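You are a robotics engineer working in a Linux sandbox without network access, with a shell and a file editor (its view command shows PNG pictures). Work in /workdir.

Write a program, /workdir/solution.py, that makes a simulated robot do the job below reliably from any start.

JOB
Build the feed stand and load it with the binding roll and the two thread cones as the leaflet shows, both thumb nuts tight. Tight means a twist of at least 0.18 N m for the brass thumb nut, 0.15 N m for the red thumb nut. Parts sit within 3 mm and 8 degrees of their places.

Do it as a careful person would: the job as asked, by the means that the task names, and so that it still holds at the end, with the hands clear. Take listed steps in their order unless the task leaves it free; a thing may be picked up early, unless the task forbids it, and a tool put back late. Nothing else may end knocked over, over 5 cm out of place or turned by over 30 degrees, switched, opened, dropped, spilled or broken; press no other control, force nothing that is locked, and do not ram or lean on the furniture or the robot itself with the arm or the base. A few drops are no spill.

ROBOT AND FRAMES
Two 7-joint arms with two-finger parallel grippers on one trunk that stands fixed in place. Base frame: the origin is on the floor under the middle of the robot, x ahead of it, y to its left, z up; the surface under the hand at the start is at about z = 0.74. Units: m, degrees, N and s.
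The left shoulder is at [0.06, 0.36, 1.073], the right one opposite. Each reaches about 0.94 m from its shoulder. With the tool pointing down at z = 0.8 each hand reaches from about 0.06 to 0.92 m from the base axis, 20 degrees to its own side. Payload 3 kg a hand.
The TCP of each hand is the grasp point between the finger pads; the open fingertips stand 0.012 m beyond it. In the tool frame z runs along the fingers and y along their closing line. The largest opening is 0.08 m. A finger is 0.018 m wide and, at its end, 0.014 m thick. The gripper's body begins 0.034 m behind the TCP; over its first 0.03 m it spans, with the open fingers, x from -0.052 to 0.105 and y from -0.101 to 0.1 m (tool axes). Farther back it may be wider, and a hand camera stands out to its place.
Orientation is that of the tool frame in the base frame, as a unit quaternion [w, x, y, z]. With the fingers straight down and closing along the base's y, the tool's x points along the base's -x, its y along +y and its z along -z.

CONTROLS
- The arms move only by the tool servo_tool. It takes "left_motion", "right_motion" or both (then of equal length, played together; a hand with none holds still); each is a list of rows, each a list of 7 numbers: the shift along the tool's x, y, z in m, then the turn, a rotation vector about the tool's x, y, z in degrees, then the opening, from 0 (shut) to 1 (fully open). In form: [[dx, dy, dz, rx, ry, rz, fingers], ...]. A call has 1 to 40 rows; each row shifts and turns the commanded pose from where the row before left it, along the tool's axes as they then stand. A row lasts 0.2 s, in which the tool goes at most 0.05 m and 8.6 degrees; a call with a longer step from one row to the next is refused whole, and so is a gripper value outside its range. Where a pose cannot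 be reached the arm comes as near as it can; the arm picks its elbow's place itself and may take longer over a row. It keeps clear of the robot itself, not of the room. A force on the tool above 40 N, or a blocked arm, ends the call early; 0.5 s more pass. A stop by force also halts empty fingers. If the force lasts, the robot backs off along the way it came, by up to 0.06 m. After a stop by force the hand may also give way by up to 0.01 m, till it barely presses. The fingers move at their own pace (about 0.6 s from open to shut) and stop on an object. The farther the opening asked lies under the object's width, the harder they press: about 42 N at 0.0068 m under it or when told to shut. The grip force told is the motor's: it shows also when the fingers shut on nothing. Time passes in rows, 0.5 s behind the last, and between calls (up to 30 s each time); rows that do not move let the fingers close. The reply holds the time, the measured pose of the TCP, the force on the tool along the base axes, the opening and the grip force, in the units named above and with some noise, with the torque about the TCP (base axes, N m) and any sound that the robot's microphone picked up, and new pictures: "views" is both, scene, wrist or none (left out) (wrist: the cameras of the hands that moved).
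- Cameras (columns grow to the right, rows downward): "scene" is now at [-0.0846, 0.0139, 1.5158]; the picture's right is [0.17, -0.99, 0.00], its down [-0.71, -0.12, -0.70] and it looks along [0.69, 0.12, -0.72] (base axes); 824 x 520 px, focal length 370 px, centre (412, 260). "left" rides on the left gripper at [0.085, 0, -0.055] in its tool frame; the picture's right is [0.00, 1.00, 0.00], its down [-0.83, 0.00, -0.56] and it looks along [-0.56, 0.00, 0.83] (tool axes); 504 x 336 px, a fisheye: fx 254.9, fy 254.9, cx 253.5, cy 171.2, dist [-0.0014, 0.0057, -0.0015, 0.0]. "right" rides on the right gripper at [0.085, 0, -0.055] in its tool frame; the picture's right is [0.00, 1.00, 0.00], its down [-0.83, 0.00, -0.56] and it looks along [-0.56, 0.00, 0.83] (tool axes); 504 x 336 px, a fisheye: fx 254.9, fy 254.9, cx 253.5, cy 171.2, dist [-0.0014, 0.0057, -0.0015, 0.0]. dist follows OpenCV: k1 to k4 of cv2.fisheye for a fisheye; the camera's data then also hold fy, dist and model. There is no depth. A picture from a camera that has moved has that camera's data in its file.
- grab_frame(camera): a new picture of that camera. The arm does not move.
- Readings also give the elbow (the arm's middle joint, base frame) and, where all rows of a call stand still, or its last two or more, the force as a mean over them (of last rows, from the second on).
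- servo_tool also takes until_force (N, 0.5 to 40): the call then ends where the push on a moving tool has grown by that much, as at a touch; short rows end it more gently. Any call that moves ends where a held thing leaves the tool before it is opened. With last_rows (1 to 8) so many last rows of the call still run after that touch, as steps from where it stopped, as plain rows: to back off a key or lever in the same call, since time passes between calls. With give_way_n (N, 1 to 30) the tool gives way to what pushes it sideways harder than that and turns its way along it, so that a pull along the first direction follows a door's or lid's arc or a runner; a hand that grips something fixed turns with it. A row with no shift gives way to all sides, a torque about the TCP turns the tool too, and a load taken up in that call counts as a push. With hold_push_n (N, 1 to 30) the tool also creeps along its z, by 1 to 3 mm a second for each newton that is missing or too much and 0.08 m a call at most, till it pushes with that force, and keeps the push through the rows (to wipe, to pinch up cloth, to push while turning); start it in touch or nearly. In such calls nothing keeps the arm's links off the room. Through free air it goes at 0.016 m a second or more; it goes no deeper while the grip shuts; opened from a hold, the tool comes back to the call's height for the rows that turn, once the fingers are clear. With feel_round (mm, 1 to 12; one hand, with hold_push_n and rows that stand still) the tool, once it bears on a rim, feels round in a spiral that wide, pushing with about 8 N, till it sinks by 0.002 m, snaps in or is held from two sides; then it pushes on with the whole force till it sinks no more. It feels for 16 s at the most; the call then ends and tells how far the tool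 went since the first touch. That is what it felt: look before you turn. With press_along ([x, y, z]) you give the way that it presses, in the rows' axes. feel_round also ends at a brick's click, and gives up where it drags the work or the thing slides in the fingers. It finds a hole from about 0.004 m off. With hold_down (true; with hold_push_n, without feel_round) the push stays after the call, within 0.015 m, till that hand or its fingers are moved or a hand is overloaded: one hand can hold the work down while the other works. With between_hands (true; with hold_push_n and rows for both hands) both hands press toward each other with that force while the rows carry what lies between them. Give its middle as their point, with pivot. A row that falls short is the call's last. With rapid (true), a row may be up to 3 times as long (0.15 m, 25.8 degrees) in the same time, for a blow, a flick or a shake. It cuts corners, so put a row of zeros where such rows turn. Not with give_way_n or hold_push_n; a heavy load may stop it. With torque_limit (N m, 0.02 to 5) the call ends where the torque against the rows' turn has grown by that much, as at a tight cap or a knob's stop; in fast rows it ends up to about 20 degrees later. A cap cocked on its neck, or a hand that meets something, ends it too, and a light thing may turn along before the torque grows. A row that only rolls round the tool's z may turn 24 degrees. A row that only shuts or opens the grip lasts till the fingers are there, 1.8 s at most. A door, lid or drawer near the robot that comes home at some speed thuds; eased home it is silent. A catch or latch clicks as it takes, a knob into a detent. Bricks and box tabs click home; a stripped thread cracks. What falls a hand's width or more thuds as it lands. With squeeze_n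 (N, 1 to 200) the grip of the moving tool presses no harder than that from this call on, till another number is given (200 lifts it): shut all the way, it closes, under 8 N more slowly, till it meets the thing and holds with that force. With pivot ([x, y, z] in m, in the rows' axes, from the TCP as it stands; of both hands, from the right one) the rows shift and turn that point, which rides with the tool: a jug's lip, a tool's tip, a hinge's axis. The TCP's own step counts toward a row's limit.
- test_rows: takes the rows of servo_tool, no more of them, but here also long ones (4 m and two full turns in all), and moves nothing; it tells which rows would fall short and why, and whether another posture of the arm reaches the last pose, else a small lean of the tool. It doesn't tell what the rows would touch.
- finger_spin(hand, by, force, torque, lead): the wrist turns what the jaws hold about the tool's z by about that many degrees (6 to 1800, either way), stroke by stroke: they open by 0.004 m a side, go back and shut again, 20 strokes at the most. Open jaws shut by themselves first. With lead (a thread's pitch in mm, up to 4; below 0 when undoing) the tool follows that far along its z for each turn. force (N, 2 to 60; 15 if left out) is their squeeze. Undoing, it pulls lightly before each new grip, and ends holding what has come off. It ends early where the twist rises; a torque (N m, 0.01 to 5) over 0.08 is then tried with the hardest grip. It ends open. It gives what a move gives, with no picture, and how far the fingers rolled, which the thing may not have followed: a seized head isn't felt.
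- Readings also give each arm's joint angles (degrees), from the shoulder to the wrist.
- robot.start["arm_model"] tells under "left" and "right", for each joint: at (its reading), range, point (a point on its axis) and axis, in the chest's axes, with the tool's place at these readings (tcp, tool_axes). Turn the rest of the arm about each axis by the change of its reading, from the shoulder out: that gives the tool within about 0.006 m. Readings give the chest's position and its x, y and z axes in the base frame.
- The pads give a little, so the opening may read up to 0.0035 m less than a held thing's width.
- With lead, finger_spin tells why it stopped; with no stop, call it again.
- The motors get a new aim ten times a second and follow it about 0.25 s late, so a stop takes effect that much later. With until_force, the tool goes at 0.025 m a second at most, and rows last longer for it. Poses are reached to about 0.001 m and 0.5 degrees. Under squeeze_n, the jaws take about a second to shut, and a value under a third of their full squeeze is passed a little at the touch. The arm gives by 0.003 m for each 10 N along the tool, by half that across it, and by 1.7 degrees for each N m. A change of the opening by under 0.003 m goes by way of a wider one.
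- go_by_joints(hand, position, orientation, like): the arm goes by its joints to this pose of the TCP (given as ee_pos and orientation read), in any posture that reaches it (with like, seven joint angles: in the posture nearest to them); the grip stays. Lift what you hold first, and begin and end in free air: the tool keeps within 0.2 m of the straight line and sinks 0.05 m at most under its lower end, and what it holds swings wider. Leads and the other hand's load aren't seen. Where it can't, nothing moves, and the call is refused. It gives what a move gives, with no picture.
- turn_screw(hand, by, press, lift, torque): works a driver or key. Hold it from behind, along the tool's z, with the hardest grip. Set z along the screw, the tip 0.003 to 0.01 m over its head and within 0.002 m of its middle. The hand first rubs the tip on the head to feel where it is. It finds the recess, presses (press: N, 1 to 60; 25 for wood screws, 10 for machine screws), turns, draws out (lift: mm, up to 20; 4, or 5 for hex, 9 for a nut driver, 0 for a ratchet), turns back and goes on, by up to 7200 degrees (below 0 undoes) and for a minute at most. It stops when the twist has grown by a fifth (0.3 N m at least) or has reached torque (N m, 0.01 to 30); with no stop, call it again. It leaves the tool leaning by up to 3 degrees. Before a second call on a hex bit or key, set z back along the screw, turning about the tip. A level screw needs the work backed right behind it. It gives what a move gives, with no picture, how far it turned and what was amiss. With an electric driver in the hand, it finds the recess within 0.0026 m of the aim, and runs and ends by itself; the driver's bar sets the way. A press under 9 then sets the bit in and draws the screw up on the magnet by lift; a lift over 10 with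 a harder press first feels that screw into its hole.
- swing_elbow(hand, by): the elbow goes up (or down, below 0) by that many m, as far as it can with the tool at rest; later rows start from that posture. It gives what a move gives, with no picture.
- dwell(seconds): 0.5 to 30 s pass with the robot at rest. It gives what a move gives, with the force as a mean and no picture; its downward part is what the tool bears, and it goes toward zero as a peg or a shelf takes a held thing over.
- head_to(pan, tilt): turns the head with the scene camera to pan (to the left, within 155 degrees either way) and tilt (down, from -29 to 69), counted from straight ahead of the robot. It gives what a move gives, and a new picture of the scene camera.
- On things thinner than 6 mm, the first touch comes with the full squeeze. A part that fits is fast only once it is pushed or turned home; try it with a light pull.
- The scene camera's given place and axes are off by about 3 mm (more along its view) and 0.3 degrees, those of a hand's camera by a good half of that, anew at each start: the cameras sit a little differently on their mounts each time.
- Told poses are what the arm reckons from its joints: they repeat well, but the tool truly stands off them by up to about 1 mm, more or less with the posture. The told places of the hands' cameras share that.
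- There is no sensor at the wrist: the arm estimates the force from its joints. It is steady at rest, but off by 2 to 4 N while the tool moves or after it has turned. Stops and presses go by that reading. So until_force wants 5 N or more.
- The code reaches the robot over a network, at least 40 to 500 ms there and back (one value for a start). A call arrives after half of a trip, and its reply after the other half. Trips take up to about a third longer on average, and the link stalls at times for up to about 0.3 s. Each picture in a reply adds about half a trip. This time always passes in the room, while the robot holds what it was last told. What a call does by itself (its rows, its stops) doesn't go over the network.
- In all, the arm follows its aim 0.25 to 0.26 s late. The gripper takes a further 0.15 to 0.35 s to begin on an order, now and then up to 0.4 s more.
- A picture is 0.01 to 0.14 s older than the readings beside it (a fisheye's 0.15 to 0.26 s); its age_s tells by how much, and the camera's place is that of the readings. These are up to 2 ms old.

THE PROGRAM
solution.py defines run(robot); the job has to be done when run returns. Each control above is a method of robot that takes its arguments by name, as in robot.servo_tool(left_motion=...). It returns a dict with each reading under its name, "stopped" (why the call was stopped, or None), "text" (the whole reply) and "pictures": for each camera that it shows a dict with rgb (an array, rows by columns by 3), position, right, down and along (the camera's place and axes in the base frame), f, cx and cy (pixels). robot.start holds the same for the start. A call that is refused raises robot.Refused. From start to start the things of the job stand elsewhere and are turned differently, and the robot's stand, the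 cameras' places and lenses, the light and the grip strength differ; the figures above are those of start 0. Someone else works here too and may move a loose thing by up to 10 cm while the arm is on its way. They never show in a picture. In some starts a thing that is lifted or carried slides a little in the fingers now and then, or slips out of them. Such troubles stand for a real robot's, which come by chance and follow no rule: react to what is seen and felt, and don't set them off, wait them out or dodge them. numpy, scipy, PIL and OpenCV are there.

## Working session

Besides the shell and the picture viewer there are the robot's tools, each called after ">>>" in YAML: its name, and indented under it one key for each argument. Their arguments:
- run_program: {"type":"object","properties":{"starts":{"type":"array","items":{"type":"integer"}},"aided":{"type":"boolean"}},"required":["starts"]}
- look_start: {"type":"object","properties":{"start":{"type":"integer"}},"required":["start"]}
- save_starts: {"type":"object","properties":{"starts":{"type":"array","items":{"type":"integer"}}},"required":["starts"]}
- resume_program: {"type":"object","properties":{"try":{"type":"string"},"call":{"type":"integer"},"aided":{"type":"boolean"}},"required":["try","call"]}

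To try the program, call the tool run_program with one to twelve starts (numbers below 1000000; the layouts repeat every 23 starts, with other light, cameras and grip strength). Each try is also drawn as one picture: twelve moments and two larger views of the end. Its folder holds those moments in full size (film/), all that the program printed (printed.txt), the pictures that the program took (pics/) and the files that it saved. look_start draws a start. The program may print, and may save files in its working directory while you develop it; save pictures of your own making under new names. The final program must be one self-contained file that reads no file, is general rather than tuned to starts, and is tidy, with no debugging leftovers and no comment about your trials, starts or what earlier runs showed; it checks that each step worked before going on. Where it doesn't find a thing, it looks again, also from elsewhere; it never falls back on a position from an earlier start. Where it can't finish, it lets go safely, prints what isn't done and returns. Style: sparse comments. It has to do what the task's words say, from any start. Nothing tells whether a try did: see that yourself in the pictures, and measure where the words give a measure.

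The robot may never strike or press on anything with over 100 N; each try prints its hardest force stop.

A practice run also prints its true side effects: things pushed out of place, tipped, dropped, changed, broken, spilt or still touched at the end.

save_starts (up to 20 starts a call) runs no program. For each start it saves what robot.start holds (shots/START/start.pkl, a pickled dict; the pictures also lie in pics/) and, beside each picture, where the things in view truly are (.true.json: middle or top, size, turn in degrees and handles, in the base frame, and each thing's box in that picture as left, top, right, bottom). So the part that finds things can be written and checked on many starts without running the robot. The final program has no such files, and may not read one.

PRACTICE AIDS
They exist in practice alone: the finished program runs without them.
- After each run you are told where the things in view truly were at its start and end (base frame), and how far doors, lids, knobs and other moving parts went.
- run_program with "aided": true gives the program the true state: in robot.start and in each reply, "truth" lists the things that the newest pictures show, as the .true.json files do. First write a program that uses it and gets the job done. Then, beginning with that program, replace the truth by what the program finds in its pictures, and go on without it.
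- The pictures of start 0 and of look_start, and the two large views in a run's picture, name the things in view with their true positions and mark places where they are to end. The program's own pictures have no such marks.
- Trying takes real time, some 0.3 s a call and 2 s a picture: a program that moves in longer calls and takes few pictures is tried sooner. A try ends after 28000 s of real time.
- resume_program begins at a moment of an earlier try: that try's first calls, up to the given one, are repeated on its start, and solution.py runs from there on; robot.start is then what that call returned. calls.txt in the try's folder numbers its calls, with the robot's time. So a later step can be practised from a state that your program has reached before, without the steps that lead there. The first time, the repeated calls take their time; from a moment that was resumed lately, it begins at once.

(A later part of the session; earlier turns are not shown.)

```bash
cd /workdir; cat src/a_geometry.py src/b_shapes.py
```

```text
"""Builds the feed stand from the kit on the table. Lengths are in mm and angles in degrees."""
from collections import namedtuple
from contextlib import contextmanager, suppress

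import cv2
import numpy as np
from scipy.spatial.transform import Rotation

UP = np.array([0., 0., 1.])
DOWN = np.diag([-1., 1., -1.])
inverse = np.linalg.inv


# ---------------------------------------------------------------- geometry

def turn(x=0., y=0., z=0.):
    return Rotation.from_rotvec([x, y, z], degrees=True).as_matrix()


def pose(place=(0, 0, 0), axes=np.eye(3)):
    T = np.eye(4)
    T[:3, :3], T[:3, 3] = axes, place
    return T


def apply(T, points):
    return np.asarray(points, float) @ T[:3, :3].T + T[:3, 3]


def shifted(T, by):
    return pose(T[:3, 3] + by, T[:3, :3])


def raised(T, by):
    return shifted(T, by * UP)


def spun(T, by):
    return T @ pose(axes=turn(z=by))


def unit(v):
    return v / np.maximum(np.linalg.norm(v, axis=-1, keepdims=True), 1e-9)


def dot(a, b):
    return (a * b).sum(-1)


def angle(a, b):
    return np.degrees(np.arccos(np.clip(dot(a, b), -1, 1)))


def swing(a, b):
    """Rotation vector of the shortest turn from direction a to direction b."""
    return unit(np.cross(a, b) + [1e-7, 0, 0]) * angle(a, b)


def tilt(T):
    return angle(T[:3, 2], UP)


def heading(v):
    return np.degrees(np.arctan2(v[1], v[0]))


def apart(a, b):
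    return np.hypot(a[0] - b[0], a[1] - b[1])


def grid(*axes):
    return np.stack(np.meshgrid(*axes, indexing='ij'), -1).reshape(-1, len(axes))


def ramp(x, zero, one):
    return np.clip((x - zero) / (one - zero), 0, 1)


def hidden(points, eye, columns):
    """Which points lie behind upright cylinders (x, y, radius, bottom, top), seen from the eye."""
    if not len(columns):
        return np.zeros(len(points), bool)
    ray = (eye - points)[:, None]
    rise = np.where(abs(ray[..., 2]) < 1e-3, 1e-3, ray[..., 2])
    a, b = ((columns[:, k] - points[:, None, 2]) / rise for k in (3, 4))
    first, last = np.maximum(np.minimum(a, b), 0), np.minimum(np.maximum(a, b), 1)
    to, flat = columns[:, :2] - points[:, None, :2], ray[..., :2]
    along = np.clip(dot(to, flat) / (dot(flat, flat) + 1e-9), first, last)
    return ((first < last) & (np.linalg.norm(to - along[..., None] * flat, axis=2) < columns[:, 2])).any(1)


# ---------------------------------------------------------------- shapes

RED, ORANGE, YELLOW, GREEN, BLUE, WOOD, BLACK, WHITE, STEEL, MAT, ANY = range(11)


class Shape:
    """A body of turned and square pieces, with its origin in the middle of its foot.

    edges: place, direction, normals of the two faces, rounding, colour. skin: place, normal, colour.
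    """

    def __init__(self):
        self.edges, self.skin = np.zeros((0, 14)), np.zeros((0, 7))
        self.walls, self.slabs = [], np.zeros((0, 5))
        self.round, self.solid_to = True, np.inf

    def _add(self, name, vectors, *numbers):
        rows = np.hstack(np.broadcast_arrays(*vectors))
        setattr(self, name, np.vstack([getattr(self, name), np.c_[rows, np.tile(numbers, (len(rows), 1))]]))

    def turned(self, colour, *profile, at=(0, 0)):
        """Adds a piece by its profile of (radius, height, rounding), from the top outward and down."""
        rounding = [(*corner, 0)[2] for corner in profile]
        profile, centre = np.array([corner[:2] for corner in profile], float), np.r_[at, 0]
        steps = np.diff(profile, axis=0)
        normals = unit(np.c_[-steps[:, 1], steps[:, 0]])

        def spokes(count):
            a = (np.arange(count) + 0.5) * 2 * np.pi / count
            return np.c_[np.cos(a), np.sin(a), 0 * a]

        for k, (r, z) in enumerate(profile[1:-1]):
            out = spokes(int(np.clip(3 * r + 0.5, 20, 72)))
            faces = [out * n[0] + UP * n[1] for n in normals[k:k + 2]]
            self._add('edges', [centre + out * r + UP * z, np.cross(UP, out), *faces], rounding[k + 1], colour)
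        for a, b, n in zip(profile, profile[1:], normals):
            length = np.linalg.norm(b - a)
            if n[0] > -0.5 and length > 2.5:
                for r, z in np.linspace(a, b, int(length / 20) + 3)[1:-1]:
                    out = spokes(12)
                    self._add('skin', [centre + out * r + UP * z, out * n[0] + UP * n[1]], colour)
            if n[0] > 0.5:
                if length > 5:
                    self.walls.append((centre, a, b, n, colour))
                cuts = np.linspace(a, b, int(length / 22) + 2)
                for top, foot in zip(cuts, cuts[1:]):
                    self.slabs = np.vstack([self.slabs, [*at, max(top[0], foot[0]), foot[1], top[1]]])
        self.round &= not any(at)
        return self

    def square(self, colour, width, length, foot, top, rounding=0, at=(0, 0), hole=False):
        centre, half, e = np.r_[at, (foot + top) / 2], np.array([width, length, top - foot]) / 2, np.eye(3)
        for k in range(3):
            i, j = (k + 1) % 3, (k + 2) % 3
            run = np.linspace(-0.85, 0.85, int(np.clip(half[k] / 2, 6, 36)))[:, None] * e[k]
            for a, b in grid([-1, 1], [-1, 1]):
                place, faces = centre + half * (run + a * e[i] + b * e[j]), [a * e[i], b * e[j]]
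                if not hole:
                    self._add('edges', [place, e[k], *faces], rounding, colour)
                elif faces[0][2] + faces[1][2] > 0:
                    self._add('edges', [place, e[k], UP, UP - sum(faces)], rounding, colour)
            if not hole and min(half[i], half[j]) * 15 > max(half[i], half[j]):
                spots = grid(*[np.linspace(-0.6, 0.6, int(np.clip(half[m] / 15, 2, 6))) for m in (i, j)]) @ e[[i, j]]
                for a in (-1, 1):
                    self._add('skin', [centre + half * (spots + a * e[k]), a * e[k]], colour)
        if not hole and width < 50:
            cuts = np.linspace(foot, top, int((top - foot) / 22) + 2)
            self.slabs = np.vstack([self.slabs] + [[*at, width / 2, a, b] for a, b in zip(cuts, cuts[1:])])
        self.round = False
        return self

    def stressed(self, telling, weight):
        """Gives the most telling edges more weight."""
        self.edges = np.vstack([self.edges] + [self.edges[telling]] * (weight - 1))
        return self

    def outline(self, eye):
        """Edges seen from the eye: place, direction, outward side (zero for a crease), colour."""
        place, run, one, two, rounding, colour = np.split(self.edges, [3, 6, 9, 12, 13], axis=1)
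        sight = unit(eye - place)
        front = np.c_[dot(one, sight), dot(two, sight)] > 0.02
        across, crease = unit(np.cross(run, sight)), front.all(1, keepdims=True)
        out = across * np.sign(dot(across, one + two))[:, None] * ~crease
        place = place + rounding * (out + crease * unit(one + two) - (one + two) / (1 + dot(one, two))[:, None])
        found = [np.hstack([place, run, out, colour])[front.any(1)]]
        for centre, a, b, n, colour in self.walls:
            to = eye - centre
            reach = (a[0] - n[1] / n[0] * (to[2] - a[1])) / max(np.hypot(*to[:2]), 1e-6)
            if abs(reach) < 0.95:
                for side in np.arctan2(to[1], to[0]) + np.array([-1, 1]) * np.arccos(reach):
                    out = np.array([np.cos(side), np.sin(side), 0])
                    ends = [centre + out * r + UP * z for r, z in (a, b)]
                    line = np.linspace(*ends, int(np.clip(abs(a[1] - b[1]) / 2.5 + 0.1, 5, 24)) + 2)[1:-1]
                    rest = np.r_[unit(ends[0] - ends[1]), out * n[0] + UP * n[1], colour]
                    found.append(np.c_[line, np.tile(rest, (len(line), 1))])
        return self._unhidden(np.vstack(found), eye)

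    def surface(self, eye):
        return self._unhidden(self.skin[dot(self.skin[:, 3:6], unit(eye - self.skin[:, :3])) > 0.25], eye)

    def _unhidden(self, rows, eye):
        lifted = rows[:, :3] + 1.5 * unit(eye - rows[:, :3])
        return rows[~hidden(lifted, eye, self.cores)]

    def __add__(self, other):
        both = Shape()
        for name in ('edges', 'skin', 'slabs'):
            setattr(both, name, np.vstack([getattr(self, name), getattr(other, name)]))
        both.walls, both.round, both.solid_to = self.walls + other.walls, self.round and other.round, self.solid_to
        return both

    def columns(self, T):
        """Upright cylinders that enclose the body at this pose."""
        s, c = np.sin(np.radians(tilt(T))), abs(T[2, 2])
        half, r = (self.slabs[:, 4] - self.slabs[:, 3]) / 2, self.slabs[:, 2]
        middle = apply(T, np.c_[self.slabs[:, :2], self.slabs[:, 3] + half])
        rise = r * s + half * c
        return np.c_[middle[:, :2], np.hypot(r, half * s), middle[:, 2] - rise, middle[:, 2] + rise]

    def distance(self, points):
        x, y, r, foot, top = self.slabs.T
        beside = np.hypot(points[:, :1] - x, points[:, 1:2] - y) - r
        beyond = np.maximum(points[:, 2:] - top, foot - points[:, 2:])
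        return np.hypot(np.maximum(beside, 0), np.maximum(beyond, 0)).min(1)

    @property
    def cores(self):
        return np.minimum(self.slabs * [1, 1, 0.85, 1, 1] - [0, 0, 0.5, 0, 0.5], [np.inf] * 4 + [self.solid_to])

    @property
    def height(self):
        return self.edges[:, 2].max()

    @property
    def radius(self):
        return np.hypot(*self.edges[:, :2].T).max()

    @property
    def taper(self):
        return max([np.degrees(np.arcsin(n[1])) for _, a, b, n, _ in self.walls if a[1] - b[1] > 30], default=0)

    def rested(self, place, axes, level):
        """The pose with its middle over a place and its lowest point on a level."""
        T = pose(np.r_[place[:2], 0] - axes[:, 2] * self.height / 2, axes)
        return raised(T, level - apply(T, self.edges[:, :3])[:, 2].min())


def ring(colour, hole, radius, height, rounding):
    return Shape().turned(colour, (hole, height - 2), (hole, height), (radius, height, rounding), (radius, 0, rounding),
                          (hole, 0), (hole, 2))


def nut(colour, hole, flat, ridges, collar):
    return Shape().turned(colour, (hole, 12.3), (hole, 14.3), (hole + 1, 15.3), (flat, 15.3), (ridges, 13.7), (ridges, 3.8),
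                          (collar, 3.8), (collar, 0), (hole, 0), (hole, 2))


def flange(colour, hub, flat, height):
    return Shape().turned(colour, (4.3, height - 2), (4.3, height), (flat, height), (hub, height - hub + flat), (hub, 3.5),
                          (59.8, 3.5, 0.6), (59.8, 0, 0.6), (4.3, 0))


def plate():
    shape = Shape().turned(BLACK, (4.4, 0.5), (4.4, 3), (28, 3), (28, 8), (30, 8, 0.5), (30, 0, 0.8), (4.4, 0), (4.4, 0.5))
    shape.solid_to = 0
    return shape


def holder():
    shape = Shape().turned(WHITE, (4.1, 40.5), (11.4, 40.5), (13.5, 38), (17.4, 0), (4.1, 0), (4.1, 2))
    return shape.turned(ANY, (4.1, 38), (4.1, 40.5), (6, 40.5)).stressed(shape.edges[:, 13] == ANY, 2)


def mast():
    shape = Shape().square(ANY, 12, 12, 0, 168, 0.5).turned(ANY, (0, 180.5), (3, 180.5, 1), (3, 168))
    return shape.stressed(shape.edges[:, 2] < 1, 3)


def peg():
    shape = Shape().turned(WOOD, (0, 0), (7.5, 0), (7.5, -9), (0, -9))
    shape.slabs = np.vstack([shape.slabs, [0, 0, 3, 0, 10]])
    return shape


def cone(colour):
    return (Shape().turned(colour, (12, 84), (14.5, 84), (17.5, 80), (26, 8), (22, 3))
            .turned(ANY, (10, 88), (10, 90), (12, 90), (12.5, 84)).turned(ANY, (22, 3), (22, 0), (19, 0), (19, 2)))


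def guide():
    shape = Shape().square(BLACK, 20, 20, 0, 22, 0.8).turned(BLACK, (3.3, 20), (3.3, 22), (10, 22))
    for eye in ((-64, -49), (-64, 49)):
        shape.turned(WHITE, (2.5, 12), (2.5, 14), (6, 14), (6, 11), (2.5, 11), at=eye)
        shape.slabs = np.vstack([shape.slabs] + [[*np.multiply(eye, k), 2, 11, 14] for k in np.arange(0.2, 0.9, 0.09)])
    return shape


def base():
    shape = Shape().square(BLUE, 149.8, 340.1, 0, 12.1, 3)
    for at, radius, bright, top in ((SPINDLE, 4, 70, 86.1), (ROLLER_PIN, 3.05, 45.5, 47)):
        shape.turned(ANY, (0, top), (radius, top, 1.2), (radius, bright), (0, bright), at=at)
        shape.turned(BLUE, (radius, bright - 2), (radius, 12), at=at)
    for at in SOCKETS:
        shape.turned(BLUE, (3.95, 28), (3.95, 29.6, 0.3), (11.75, 29.6, 0.75), (11.75, 12), at=at)
    shape.square(BLUE, 24.25, 24.25, 12, 42, 0.35, MAST_SOCKET)
    return shape.square(BLUE, 12.9, 12.9, 12, 42, 0.3, MAST_SOCKET, hole=True)


SPINDLE, ROLLER_PIN, MAST_SOCKET = (-0.1, 100), (-56.2, 29.9), (45.85, -71.35)
SOCKETS = [(-18.4, -22.5), (-18.4, -120.65)]

SHAPES = {
    'base': base(),
    'mat': Shape().square(MAT, 336, 878, 11, 12),
    'peg': peg(),
    'cup': Shape().turned(WOOD, (4.3, 14), (4.3, 16), (10.3, 16), (10.3, 0), (0, 0)),
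    'block': Shape().square(WOOD, 26, 26, 0, 28),
    'yellow flange': flange(YELLOW, 15, 14, 17.5),
    'white flange': flange(WHITE, 19.2, 17, 15.4),
    'roll': (Shape().turned(BLACK, (23, 25), (48, 25, 2), (48, 0, 2), (23, 0))
             .turned(WOOD, (20, 22), (20, 25), (23, 25), (30, 25))),
    'red cone': cone(RED),
    'black cone': cone(BLACK),
    'pad': ring(ORANGE, 4.35, 25.5, 8.2, 1.3),
    'washer': ring(RED, 4.7, 24.85, 4.3, 0.65),
    'plate': plate(),
    'roller': Shape().turned(GREEN, (3.45, 28), (3.45, 30.2), (10.8, 30.2, 0.6), (10.8, 28, 0.6), (8, 28), (8, 2.2),
                             (10.8, 2.2, 0.6), (10.8, 0, 0.6), (3.45, 0), (3.45, 2)),
    'holder': holder(),
    'brass nut': nut(YELLOW, 4.3, 14.45, 15.55, 13.1),
    'red nut': nut(RED, 3.2, 11.5, 12.65, 10.3),
    'guide': guide(),
    'mast': mast(),
    'pin': Shape().turned(ANY, (0, 84), (4.05, 84, 1), (4.05, 0, 1), (0, 0)),
    'spring': ring(ANY, 5.7, 7.65, 16.1, 1.9),
}
```

```bash
cd /workdir; cat src/e_arm.py src/f_plan.py
```

```text
# ---------------------------------------------------------------- arms

class Trouble(Exception):
    """A step did not go as planned."""


def packed(low, high, radius):
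    """Spheres that fill a box."""
    lines = [np.linspace(a + radius, b - radius, int(np.ceil((b - a - 2 * radius) / (1.4 * radius))) + 1)
             for a, b in zip(low, high)]
    return grid(*lines, [radius + 0.5])


HAND = np.vstack([packed((-22, -101, -54), (22, 101, -34), 10), packed((-31, -101, -106), (31, 101, -44), 22),
                  packed((-54, -19, -82), (-26, 19, -42), 12), packed((22, -21, -100), (108, 21, -40), 14),
                  grid([0], [0], [-140, -190, -240], [56])])
REST_JOINTS, LINK_BEADS = [7, 2, -8, 114, 0, 64, -1], 9


def hand_beads(opening):
    z = np.array([9.5, 4, -2, -9, -16, -23, -30])
    inner, outer = np.interp(z, [-34, -6], [12, 0]) + 2.5, np.interp(z, [-24, -6, 12], [29, 16, 14]) - 2.5
    finger = [(x, opening / 2 + y, h, 2.5) for h, *ys in zip(z, inner, outer) for y in ys for x in (-6.5, 0, 6.5)]
    return np.vstack([finger, np.multiply(finger, [1, -1, 1, 1]), HAND])


def carried(tools, beads):
    places = beads[:, :3] @ tools[:, :3, :3].transpose(0, 2, 1) + tools[:, None, :3, 3]
    return np.dstack([places, np.broadcast_to(beads[:, 3], places.shape[:2])])


def tool_at(place, yaw=0.):
    return pose(place, turn(z=yaw) @ DOWN)


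class Arm:
    def __init__(self, robot, side):
        self.robot, self.side, self.sign = robot, side, 1 if side == 'left' else -1
        self.shoulder = np.array([60, 360 * self.sign, 1073.])
        self.rest = tool_at((590, 370 * self.sign, 1120))
        self.mount, self.mat_colour = np.eye(4), None
        self.held = self.hold = self.grip_width = None
        self.bumps = []
        self.read(robot.start)
        self.opening = self.width

    def read(self, reply):
        self.reply, self.width = reply, 1000 * reply[self.side + '_opening']
        axes = Rotation.from_quat(np.roll(reply[self.side + '_orientation'], -1)).as_matrix()
        self.tool = pose(1000 * np.array(reply[self.side + '_ee_pos']), axes)
        self.force, self.moment, self.joints = (np.array(reply[self.side + name]) for name in ('_ft_force', '_moment', '_joint angles'))
        if self.held:
            self.held.T = self.tool @ self.hold

    def posture(self, tools):
        """For an arm in one plane with the tool: wrist, direction of the forearm, last joint, and a cost of the reach."""
        along = tools[:, :3, 2]
        knuckle = tools[:, :3, 3] - 210 * along
        across = unit(np.cross(along, knuckle - self.shoulder))
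        ahead = np.cross(across, along)
        wrist = knuckle - 88 * ahead
        line, stretch = unit(wrist - self.shoulder), np.linalg.norm(wrist - self.shoulder, axis=1)
        droop = 0.211 + np.arccos(np.clip((stretch ** 2 + 393 ** 2 - 327 ** 2) / (2 * stretch * 393), -1, 1))[:, None]
        forearm = np.cos(droop) * line + np.sin(droop) * np.cross(line, across)
        roll = -np.degrees(np.arctan2(dot(ahead, tools[:, :3, 1]), -dot(ahead, tools[:, :3, 0])))
        roll = (roll + 45 * self.sign + 180) % 360 - 180
        bend = angle(line, along) - np.degrees(droop[:, 0]) - 20 * ramp(stretch, 680, 620)
        twist = angle(across, unit(np.cross(line, UP)))
        wound = abs(roll) + 25 * ramp(twist, 20, 55)
        over = -self.sign * tools[:, 1, 3]
        cost = (ramp(stretch, 675, 715) + ramp(bend, 15, 0) + ramp(twist, 15, 55) + ramp(wound, 100, 148) / 2
                + ramp(over, 120, 260))
        for bump in self.bumps:
            alike = (tools[:, :3, :3] * bump[:3, :3]).sum((1, 2)) > 2.75
            cost += 4 * (alike & (np.linalg.norm(tools[:, :3, 3] - bump[:3, 3], axis=1) < 70))
        within = (stretch < 715) & (bend > 0) & (twist < 55) & (wound < 148) & (over < 260)
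        return wrist, forearm, roll - 45 * self.sign, np.where(within, cost, np.inf)

    def beads(self, tools, opening):
        """Spheres round the hand, wrist, forearm and elbow at each of these poses. Rolling the hand swings the elbow."""
        wrist, forearm, roll, _ = self.posture(tools)
        inward = self.sign * unit(np.cross(wrist - self.shoulder, -tools[:, :3, 2]))
        links = [np.c_[wrist - back * forearm + aside * inward, 66 + 25 * abs(inward[:, 2])]
                 for back, aside in grid([0, 70, 140, 210], [0, 68])]
        elbow = wrist - 384 * forearm
        elbow[:, 1] -= 0.003 * (elbow[:, 0] - self.shoulder[0]) * roll
        links.append(np.c_[elbow, np.full(len(tools), 115)])
        return np.hstack([carried(tools, hand_beads(opening)), np.stack(links, 1)])

    def coordinates(self, T):
        """Place, lean and yaw, with the yaw counted within the range of the last joint."""
        lean = swing(-UP, T[:3, 2])
        yaw = heading((turn(*-lean) @ T[:3, :3] @ DOWN)[:, 0])
        near = heading(T[:3, 3] - self.shoulder) + self.posture(T[None])[2][0]
        return np.r_[T[:3, 3], lean[:2], (yaw - near + 180) % 360 - 180 + near]

    def line(self, start, end, step=45.):
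        a, b = self.coordinates(start), self.coordinates(end)
        count = int(max(np.linalg.norm((b - a)[:3]) / step, np.linalg.norm((b - a)[3:]) / 8)) + 1
        return [pose(q[:3], turn(*q[3:5]) @ turn(z=q[5]) @ DOWN) for q in np.linspace(a, b, count + 1)[1:]]

    def call(self, control, **arguments):
        try:
            self.read(getattr(self.robot, control)(**arguments))
        except self.robot.Refused as reason:
            raise Trouble(f'the {self.side} arm refused a move: {reason}')

    @property
    def swivel(self):
        """How far the elbow has drifted round from where the last joint's angle would have it."""
        return abs(self.joints[2] + 0.18 * self.joints[6] - REST_JOINTS[2])

    def unswivel(self):
        self.call('go_by_joints', hand=self.side, position=list(self.rest[:3, 3] / 1000), orientation=[0, 0, 1, 0],
                  like=REST_JOINTS)
        log('follow', self, [self.rest], {})

    def follow(self, poses, views='none', **options):
        """Runs through the poses, one row each. Tells whether it got to the end without a stop."""
        while poses:
            part, poses = poses[:40], poses[40:]
            changes = [inverse(a) @ b for a, b in zip([self.tool] + part, part)]
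            rows = [[*map(float, c[:3, 3] / 1000), *map(float, Rotation.from_matrix(c[:3, :3]).as_rotvec(degrees=True)),
                     float(np.clip(self.opening / 80, 0, 1))] for c in changes]
            self.call('servo_tool', **{self.side + '_motion': rows}, views='none' if poses else views, **options)
            log('follow', self, part, options)
            if self.held and ('left the tool' in str(self.reply['stopped']) or self.width < self.grip_width - 7):
                thing, self.held = self.held, None
                thing.lose()
                raise Trouble(f'the {thing.name} slipped out of the fingers')
            if self.reply['stopped']:
                return False
        return True

    def move(self, *ends, step=45., look=False):
        """Goes through free air, and takes a picture at the end if asked to."""
        poses = []
        for start, end in zip((self.tool,) + ends, ends):
            poses += self.line(start, end, step) + [end]
        through = self.follow(poses + poses[-1:] * 2 * look, 'wrist' if look else 'none')
        if not through or np.linalg.norm(self.tool[:3, 3] - ends[-1][:3, 3]) > 8:
            self.bumps.append(self.tool)
            raise Trouble(f'the {self.side} arm ' + ('fell short' if through else 'was stopped'))
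        return self.view(self.reply) if look else None

    def feel(self, end, step, force):
        """Goes slowly toward a pose until it touches something. Tells how much of the way is left."""
        self.follow(self.line(self.tool, end, step), until_force=force)
        return np.linalg.norm(self.tool[:3, 3] - end[:3, 3])

    def roll(self, by, rate, pitch=0., rests=0):
        """Turns the hand about its own axis, sinking as on a thread."""
        angles = np.linspace(0, by, int(np.ceil(abs(by) / rate)) + 1)[1:]
        poses = [raised(spun(self.tool, a), -pitch * a / 360) for a in angles]
        self.follow(poses + poses[-1:] * rests)

    def fingers(self, opening, **options):
        self.opening = opening
        self.follow([self.tool] * 3, **options)

    def view(self, reply):
        view = View(reply['pictures'][self.side], self.tool, self.width, self.mount, self.mat_colour)
        self.mat_colour = view.mat_colour
        log('view', self, view)
        return view

# ---------------------------------------------------------------- planning

# Width between the fingers, squeeze, and grips: height on the part and how far it lies beyond the grasp point.
GRASPS = {
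    'washer': (50, 15, [(2, 6), (3, 10.5)]), 'pad': (50.6, 12, [(4, 5), (5, 9.5)]), 'plate': (60, 20, [(4, 5), (5, 9.5)]),
    'white flange': (38, 25, [(9, 8), (11.5, 8.5)]), 'yellow flange': (30, 25, [(10, 6.5), (13, 8)]),
    'roller': (16, 20, [(16, 2)]), 'spring': (16, 12, [(8, 6)]), 'roll': (30, 40, [(25, 0)]),
    'brass nut': (31, 20, [(7.5, 8), (10.5, 9.5)]), 'red nut': (25, 20, [(7.5, 8), (10.5, 9.5)]),
    'pin': (8, 25, [(70, 0), (50, 9.5)]), 'mast': (12, 40, [(158, 0), (115, 6)]), 'guide': (20, 25, [(19, 2)]),
    'holder': (29, 20, [(33, 0), (29, 4), (36, 6)]), 'red cone': (37, 25, [(80, 0), (62, 0)]), 'black cone': (37, 25, [(80, 0), (62, 0)]),
}
PITCHES = (0, 10, 18, 26, 33, 39, 45, 53, 62, 70, 77, 90, 100, 110, 117, 124, 135)
FINGER_ROOM, HOVER, ROLL_WALL, ROLL_ASIDE, HUB_HEIGHT = 11, 50, 33, 14, 12

Grip = namedtuple('Grip', 'tool width cost')
Plan = namedtuple('Plan', 'cost arm thing grip tool goal')
NO_PLAN = Plan(np.inf, *[None] * 5)


class Goal:
    """A place for a part, given in the frame of its host. The part meets its post `entry` above that place."""

    def __init__(self, host, offset, entry=0., kind='mat', step=None):
        self.host, self.offset, self.entry, self.kind, self.step = host, offset, entry, kind, step

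    @property
    def T(self):
        return self.host.T @ self.offset if self.host else self.offset

    @property
    def seat(self):
        return raised(self.T, -HUB_HEIGHT * (self.kind == 'hub'))

    def height(self, thing):
        return thing.T[2, 3] - self.seat[2, 3]


def spins(thing, lying=False):
    """The turns that leave a part as it is, or that the fingers undo if it lies."""
    step = {'guide': 360, 'mast': 10 if lying else 90}.get(thing.name, 10)
    turns = [pose(axes=turn(z=a)) for a in range(0, 360, step)]
    if lying and thing.name in ('pin', 'spring'):
        turns += [pose(UP * thing.shape.height, turn(x=180)) @ T for T in turns]
    return np.array(turns)


def grips(thing):
    width, _, heights = GRASPS[thing.name]
    lying, found = thing.lying, []
    if lying:
        shares = (0.5, 0.62, 0.75, 0.36, 0.22) if thing.name == 'mast' else (0.5,)
        heights = heights * (thing.name != 'mast') + [(share * thing.shape.height, 8) for share in shares]
    for rank, (height, beyond) in enumerate(heights):
        for pitch, yaw in grid(sorted({*PITCHES, *np.negative(PITCHES)}), [0, 180] if thing.name == 'guide' else [0]):
            for aside in (-ROLL_WALL, ROLL_WALL) if thing.name == 'roll' else [0]:
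                lean = np.radians(abs(abs(pitch) - tilt(thing.T)))
                if lean < (0.55 if thing.name == 'mast' and lying else 1):
                    least = 12 - (width / 2 - 1.8 - 9 * np.sin(lean)) / np.cos(lean) if lying else 0
                    tool = pose(UP * height, turn(z=yaw) @ turn(y=pitch) @ DOWN) @ pose((0, aside, -max(beyond, least)))
                    found.append(Grip(tool, width, 0.3 * rank + abs(pitch) / 20 + 0.3 * (pitch != 0)))
    if lying and thing.shape.height < 60:
        found.append(Grip(pose(UP * thing.shape.height / 2, turn(x=90)) @ pose((0, 0, -4)), thing.shape.height, 3))
    return sorted(found, key=lambda grip: grip.cost)


def way_out(T):
    return T[:3, 2] if tilt(T) < 60 else UP


def backed(tools, by):
    tools = tools.copy()
    tools[:, :3, 3] += by
    return tools


def crowding(gaps, least, enough):
    return np.where(gaps < least, np.inf, 3 * ramp(gaps, enough, least) ** 2)


class Planner:
    """Chooses arms, grips and ways that are in reach and touch nothing."""

    def __init__(self, bench, arms):
        self.bench, self.arms = bench, arms

    def gaps(self, beads, *but):
        walls = (self.bench.wall_distance(beads[..., :3]) - beads[..., 3]).min(-1)
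        return np.minimum(self.bench.room(beads, self.bench.things(*but)), walls)

    def ground(self, beads):
        return (self.bench.ground_distance(beads[..., :3]) - beads[..., 3]).min(-1)

    def strain(self, arm, tools, opening, *but):
        """The cost of being at these poses."""
        beads = arm.beads(tools, opening)
        return arm.posture(tools)[3] + crowding(self.gaps(beads, *but), 2.5, 12) + crowding(self.ground(beads), 1.5, 3)

    def picking(self, arm, thing, grip):
        """The cost and tool pose of the best way to take a thing with this grip."""
        tools, opening = thing.T @ spins(thing, thing.lying) @ grip.tool, grip.width + FINGER_ROOM
        costs = arm.posture(tools)[3]
        for back in (0, 12, 28, 50, 80):
            left = np.flatnonzero(costs < np.inf)
            if len(left):
                poses = backed(tools[left], back * way_out(thing.T))
                costs[left] = np.maximum(costs[left], self.strain(arm, poses, opening, thing))
                if thing.name != 'roll':
                    costs[left[self.bench.room(arm.beads(poses, opening), [thing]) < 1.2]] = np.inf
        return grip.cost + costs.min(), tools[costs.argmin()]

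    def placing(self, arm, thing, tool, width, goal):
        """The cost, the part's pose from the goal, and the height to let go at, for a tool posed so on the part."""
        turns = spins(thing)
        if goal.kind == 'hub':
            toward = unit(tool[:3, 1] * dot(tool[:3, 1], tool[:3, 3]) * [1, 1, 0])
            turns = np.vstack([turns @ pose(3 * toward + side * ROLL_ASIDE * np.cross(UP, toward)) for side in (-1, 1)])
        tools, opening = goal.T @ turns @ tool, width + FINGER_ROOM
        costs, heights = arm.posture(tools)[3], np.zeros(len(tools))
        if goal.kind == 'thread' and angle(tool[:3, 2], -UP) > 3:
            return np.inf, None, 0
        left, but = np.flatnonzero(costs < np.inf), [thing] + [self.bench.base] * (goal.kind == 'hub')
        while len(left):
            beads = arm.beads(backed(tools[left], heights[left, None] * UP), opening)
            short = np.maximum(2 - self.gaps(beads, *but), 0.5 - self.ground(beads))
            left, short = left[short > 0], short[short > 0]
            heights[left] += np.maximum(short, 1.5)
            costs[heights > max(goal.entry - 10, 0)] = np.inf
            left = left[costs[left] < np.inf]
        for back in (9, 25, 50, goal.entry + HOVER):
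            left = np.flatnonzero(costs < np.inf)
            if len(left):
                poses = backed(tools[left], np.minimum(heights[left, None] + back, goal.entry + HOVER) * UP)
                costs[left] = np.maximum(costs[left], self.strain(arm, poses, opening, *but))
        if goal.kind == 'hub':
            costs += self.strain(arm, goal.T @ np.array([pusher(T[:3, 3], 60) for T in turns]), 60, thing)
        if goal.kind == 'thread':
            costs += abs(arm.posture(tools)[2] + 45 * arm.sign - 120) / 60
        costs += heights / 30
        return costs.min(), turns[costs.argmin()], heights[costs.argmin()]

    def direct(self, thing, goal, picks, limit=np.inf):
        """The best plan that takes a thing to a goal in one go. picks keeps what was worked out for taking it."""
        best = NO_PLAN._replace(cost=limit)
        for k, grip in enumerate(grips(thing)):
            for arm in self.arms:
                if grip.cost < best.cost - 0.3:
                    if (arm, k) not in picks:
                        picks[arm, k] = self.picking(arm, thing, grip)
                    cost, tool = picks[arm, k]
                    if cost < best.cost:
                        cost += self.placing(arm, thing, grip.tool, grip.width, goal)[0]
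                    if cost < best.cost:
                        best = Plan(cost, arm, thing, grip, tool, goal)
        return best if best.arm else NO_PLAN

    def spots(self, thing, toward):
        """Free places on the mat for a part, the best first."""
        bench = self.bench
        places = apply(bench.mat, grid(np.arange(-140, 101, 10), np.arange(-400, 401, 10), [MAT_TOP - TABLE_TOP]))
        columns = bench.screens(thing)
        room = (np.linalg.norm(places[:, None, :2] - columns[:, :2], axis=2) - columns[:, 2]).min(1)
        room = np.minimum(room, box_distance(places, bench.base.T, [*-BASE_HALF, 0], [*BASE_HALF, 12])) - thing.shape.radius
        edge = np.array([bench.inside_mat(place)[0] for place in places]) - thing.shape.radius
        costs = crowding(room, 15, 50) + crowding(edge, 3, 20) + apart(places.T, toward) / 150
        for _ in range(5):
            if costs.min() < np.inf:
                place = places[costs.argmin()]
                yield Goal(None, pose(place, bench.mat[:3, :3])), crowding(room[costs.argmin()], 15, 50)
                costs[apart(places.T, place) < 70] = np.inf

    def plan(self, thing, goal, depth=2):
        """The next move for a part: to its goal, or to a place from where it is easier to handle."""
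        picks = {}
        best = self.direct(thing, goal, picks)
        detour = 8 if thing.name in (*RODS, 'guide', 'spring') else 2.5

        def better(stop, extra, depth):
            plan = self.direct(thing, stop, picks, best.cost - extra)
            if plan.arm:
                with self.bench.supposing({thing: stop.T}):
                    plan = plan._replace(cost=plan.cost + extra + self.plan(thing, goal, depth).cost)
            return min(best, plan, key=first)

        if depth and best.cost > detour + 0.5:
            for toward in [goal.T] + [arm.rest for arm in self.arms if thing.lying]:
                for stop, cost in self.spots(thing, toward[:3, 3]):
                    best = better(stop, detour + cost, 0)
        if depth > 1 and best.cost > detour + 11 and thing.lying:
            for stop, cost in self.spots(thing, thing.middle - [280, 0, 0]):
                for yaw in (90, -90, 60, -60, 120, -120, 30, -30, 0):
                    T = thing.shape.rested(stop.T[:3, 3], turn(z=yaw) @ turn(y=90 + thing.shape.taper), MAT_TOP)
                    if best.cost > 2 * detour + 14:
                        best = better(Goal(None, T), detour + cost, 1)
        return best

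    def graspable(self, thing, moves):
        """Whether a thing could be taken once parts had been moved to these poses, or away."""
        with self.bench.supposing(moves):
            return any(self.picking(arm, thing, grip)[0] < 5 + grip.cost for grip in grips(thing) for arm in self.arms)

    def aside(self, thing, needed, moves):
        """A plan that sets a thing down before the base so that the needed one can be taken."""
        picks = {}
        for stop, _ in self.spots(thing, apply(self.bench.base.T, [-BASE_HALF[0] - 45, 0, 0])):
            plan = self.direct(thing, stop, picks)
            if plan.arm and self.graspable(needed, {**moves, thing: stop.T}):
                return plan
        return NO_PLAN

    def clearing(self, thing, loose):
        """A plan that moves one of the fewest parts that keep the hand from a thing."""
        away = {part: None for part in loose if apart(part.middle, thing.middle) < 300}
        if not self.graspable(thing, away):
            return NO_PLAN
        for part in sorted(away, key=lambda part: -apart(part.middle, thing.middle)):
            fewer = {other: None for other in away if other is not part}
            if self.graspable(thing, fewer):
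                away = fewer
        return min([NO_PLAN] + [self.aside(part, thing, away) for part in away], key=first)

    def next_move(self, things, goal):
        """The move for one of these like parts, or first for a part that is in its way or would be shut in by it."""
        plan = min((self.plan(thing, goal) for thing in things), key=first)
        loose = [part for part in self.bench.parts if not part.seated and part.T is not None and part not in things]
        if plan.cost > 9:
            plan = min([plan] + [self.clearing(thing, loose) for thing in things], key=first)
        for part in loose if plan.goal is goal else ():
            if apart(part.middle, goal.T[:3, 3]) < 250 and not part.standing and not self.graspable(part, {plan.thing: goal.T}):
                rescue = self.aside(part, part, {plan.thing: goal.T})
                if rescue.arm:
                    return rescue
        return plan

    def lookout(self, arm, tool, out):
        """A pose from which the camera sees the place of a grasp from another side."""
        choices = grid([70, 110, 150], [70, -70, 40, -40, 0])
        tools = np.array([spun(shifted(tool, back * out), roll) for back, roll in choices])
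        beads = arm.beads(tools, 80)
        costs = arm.posture(tools)[3] + crowding(self.gaps(beads), 2.5, 30) + (choices[:, 0] - abs(choices[:, 1])) / 40
        return tools[costs.argmin()]

    def route(self, arm, end):
        """The lowest arch to a pose that keeps clear of all that is known and over any loose part, if need be off the wall."""
        start, best = arm.tool, (-np.inf, None)
        load = arm.held and np.c_[apply(arm.hold, arm.held.shape.edges[::5, :3]), np.ones(len(arm.held.shape.edges[::5]))]
        near = apart(start[:3, 3], end[:3, 3]) < 40
        limits = [np.inf] + [self.bench.free_y] * int(max(start[1, 3], end[1, 3]) > self.bench.free_y)
        for height, limit in grid(np.arange(min(start[2, 3], end[2, 3]) - 30 * near, 1120, 15), limits):
            tops = [raised(T, max(height - T[2, 3], 0)) for T in (start, end)]
            corners = [start, tops[0], *[shifted(T, [0, min(limit - T[1, 3], 0), 0]) for T in tops], tops[1], end]
            corners = [b for a, b in zip(corners, corners[1:]) if not np.allclose(a, b)] or [end]
            poses = np.array([start] + sum([arm.line(a, b, 20) for a, b in zip([start] + corners, corners)], []))
            hand, links = np.split(arm.beads(poses, max(arm.opening, arm.width)), [-LINK_BEADS], axis=1)
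            if arm.held:
                hand = np.hstack([hand, carried(poses, load)])
            away = np.minimum(*[apart(poses[:, :3, 3].T, T[:3, 3]) for T in (start, end)])
            if (hand[away > 30, :, 2] < 855).any() or np.isinf(arm.posture(poses)[3][away > 30]).any():
                continue
            spare = min((gaps - np.minimum(min(gaps[0], gaps[-1], 20) - 1 + away, 20)).min()
                        for gaps in (self.gaps(hand, arm.held), self.gaps(links, arm.held)))
            best = max(best, (spare, corners), key=first)
            if spare >= 0:
                break
        if best[0] < -14:
            raise Trouble(f'no clear way for the {arm.side} arm')
        return best[1]


def pusher(aside, distance):
    """The open hand, from the top of the hub, behind a roll that lies so far aside."""
    return tool_at(distance * unit(aside * [1, 1, 0]) + UP * 16, heading(aside) + 180)
```

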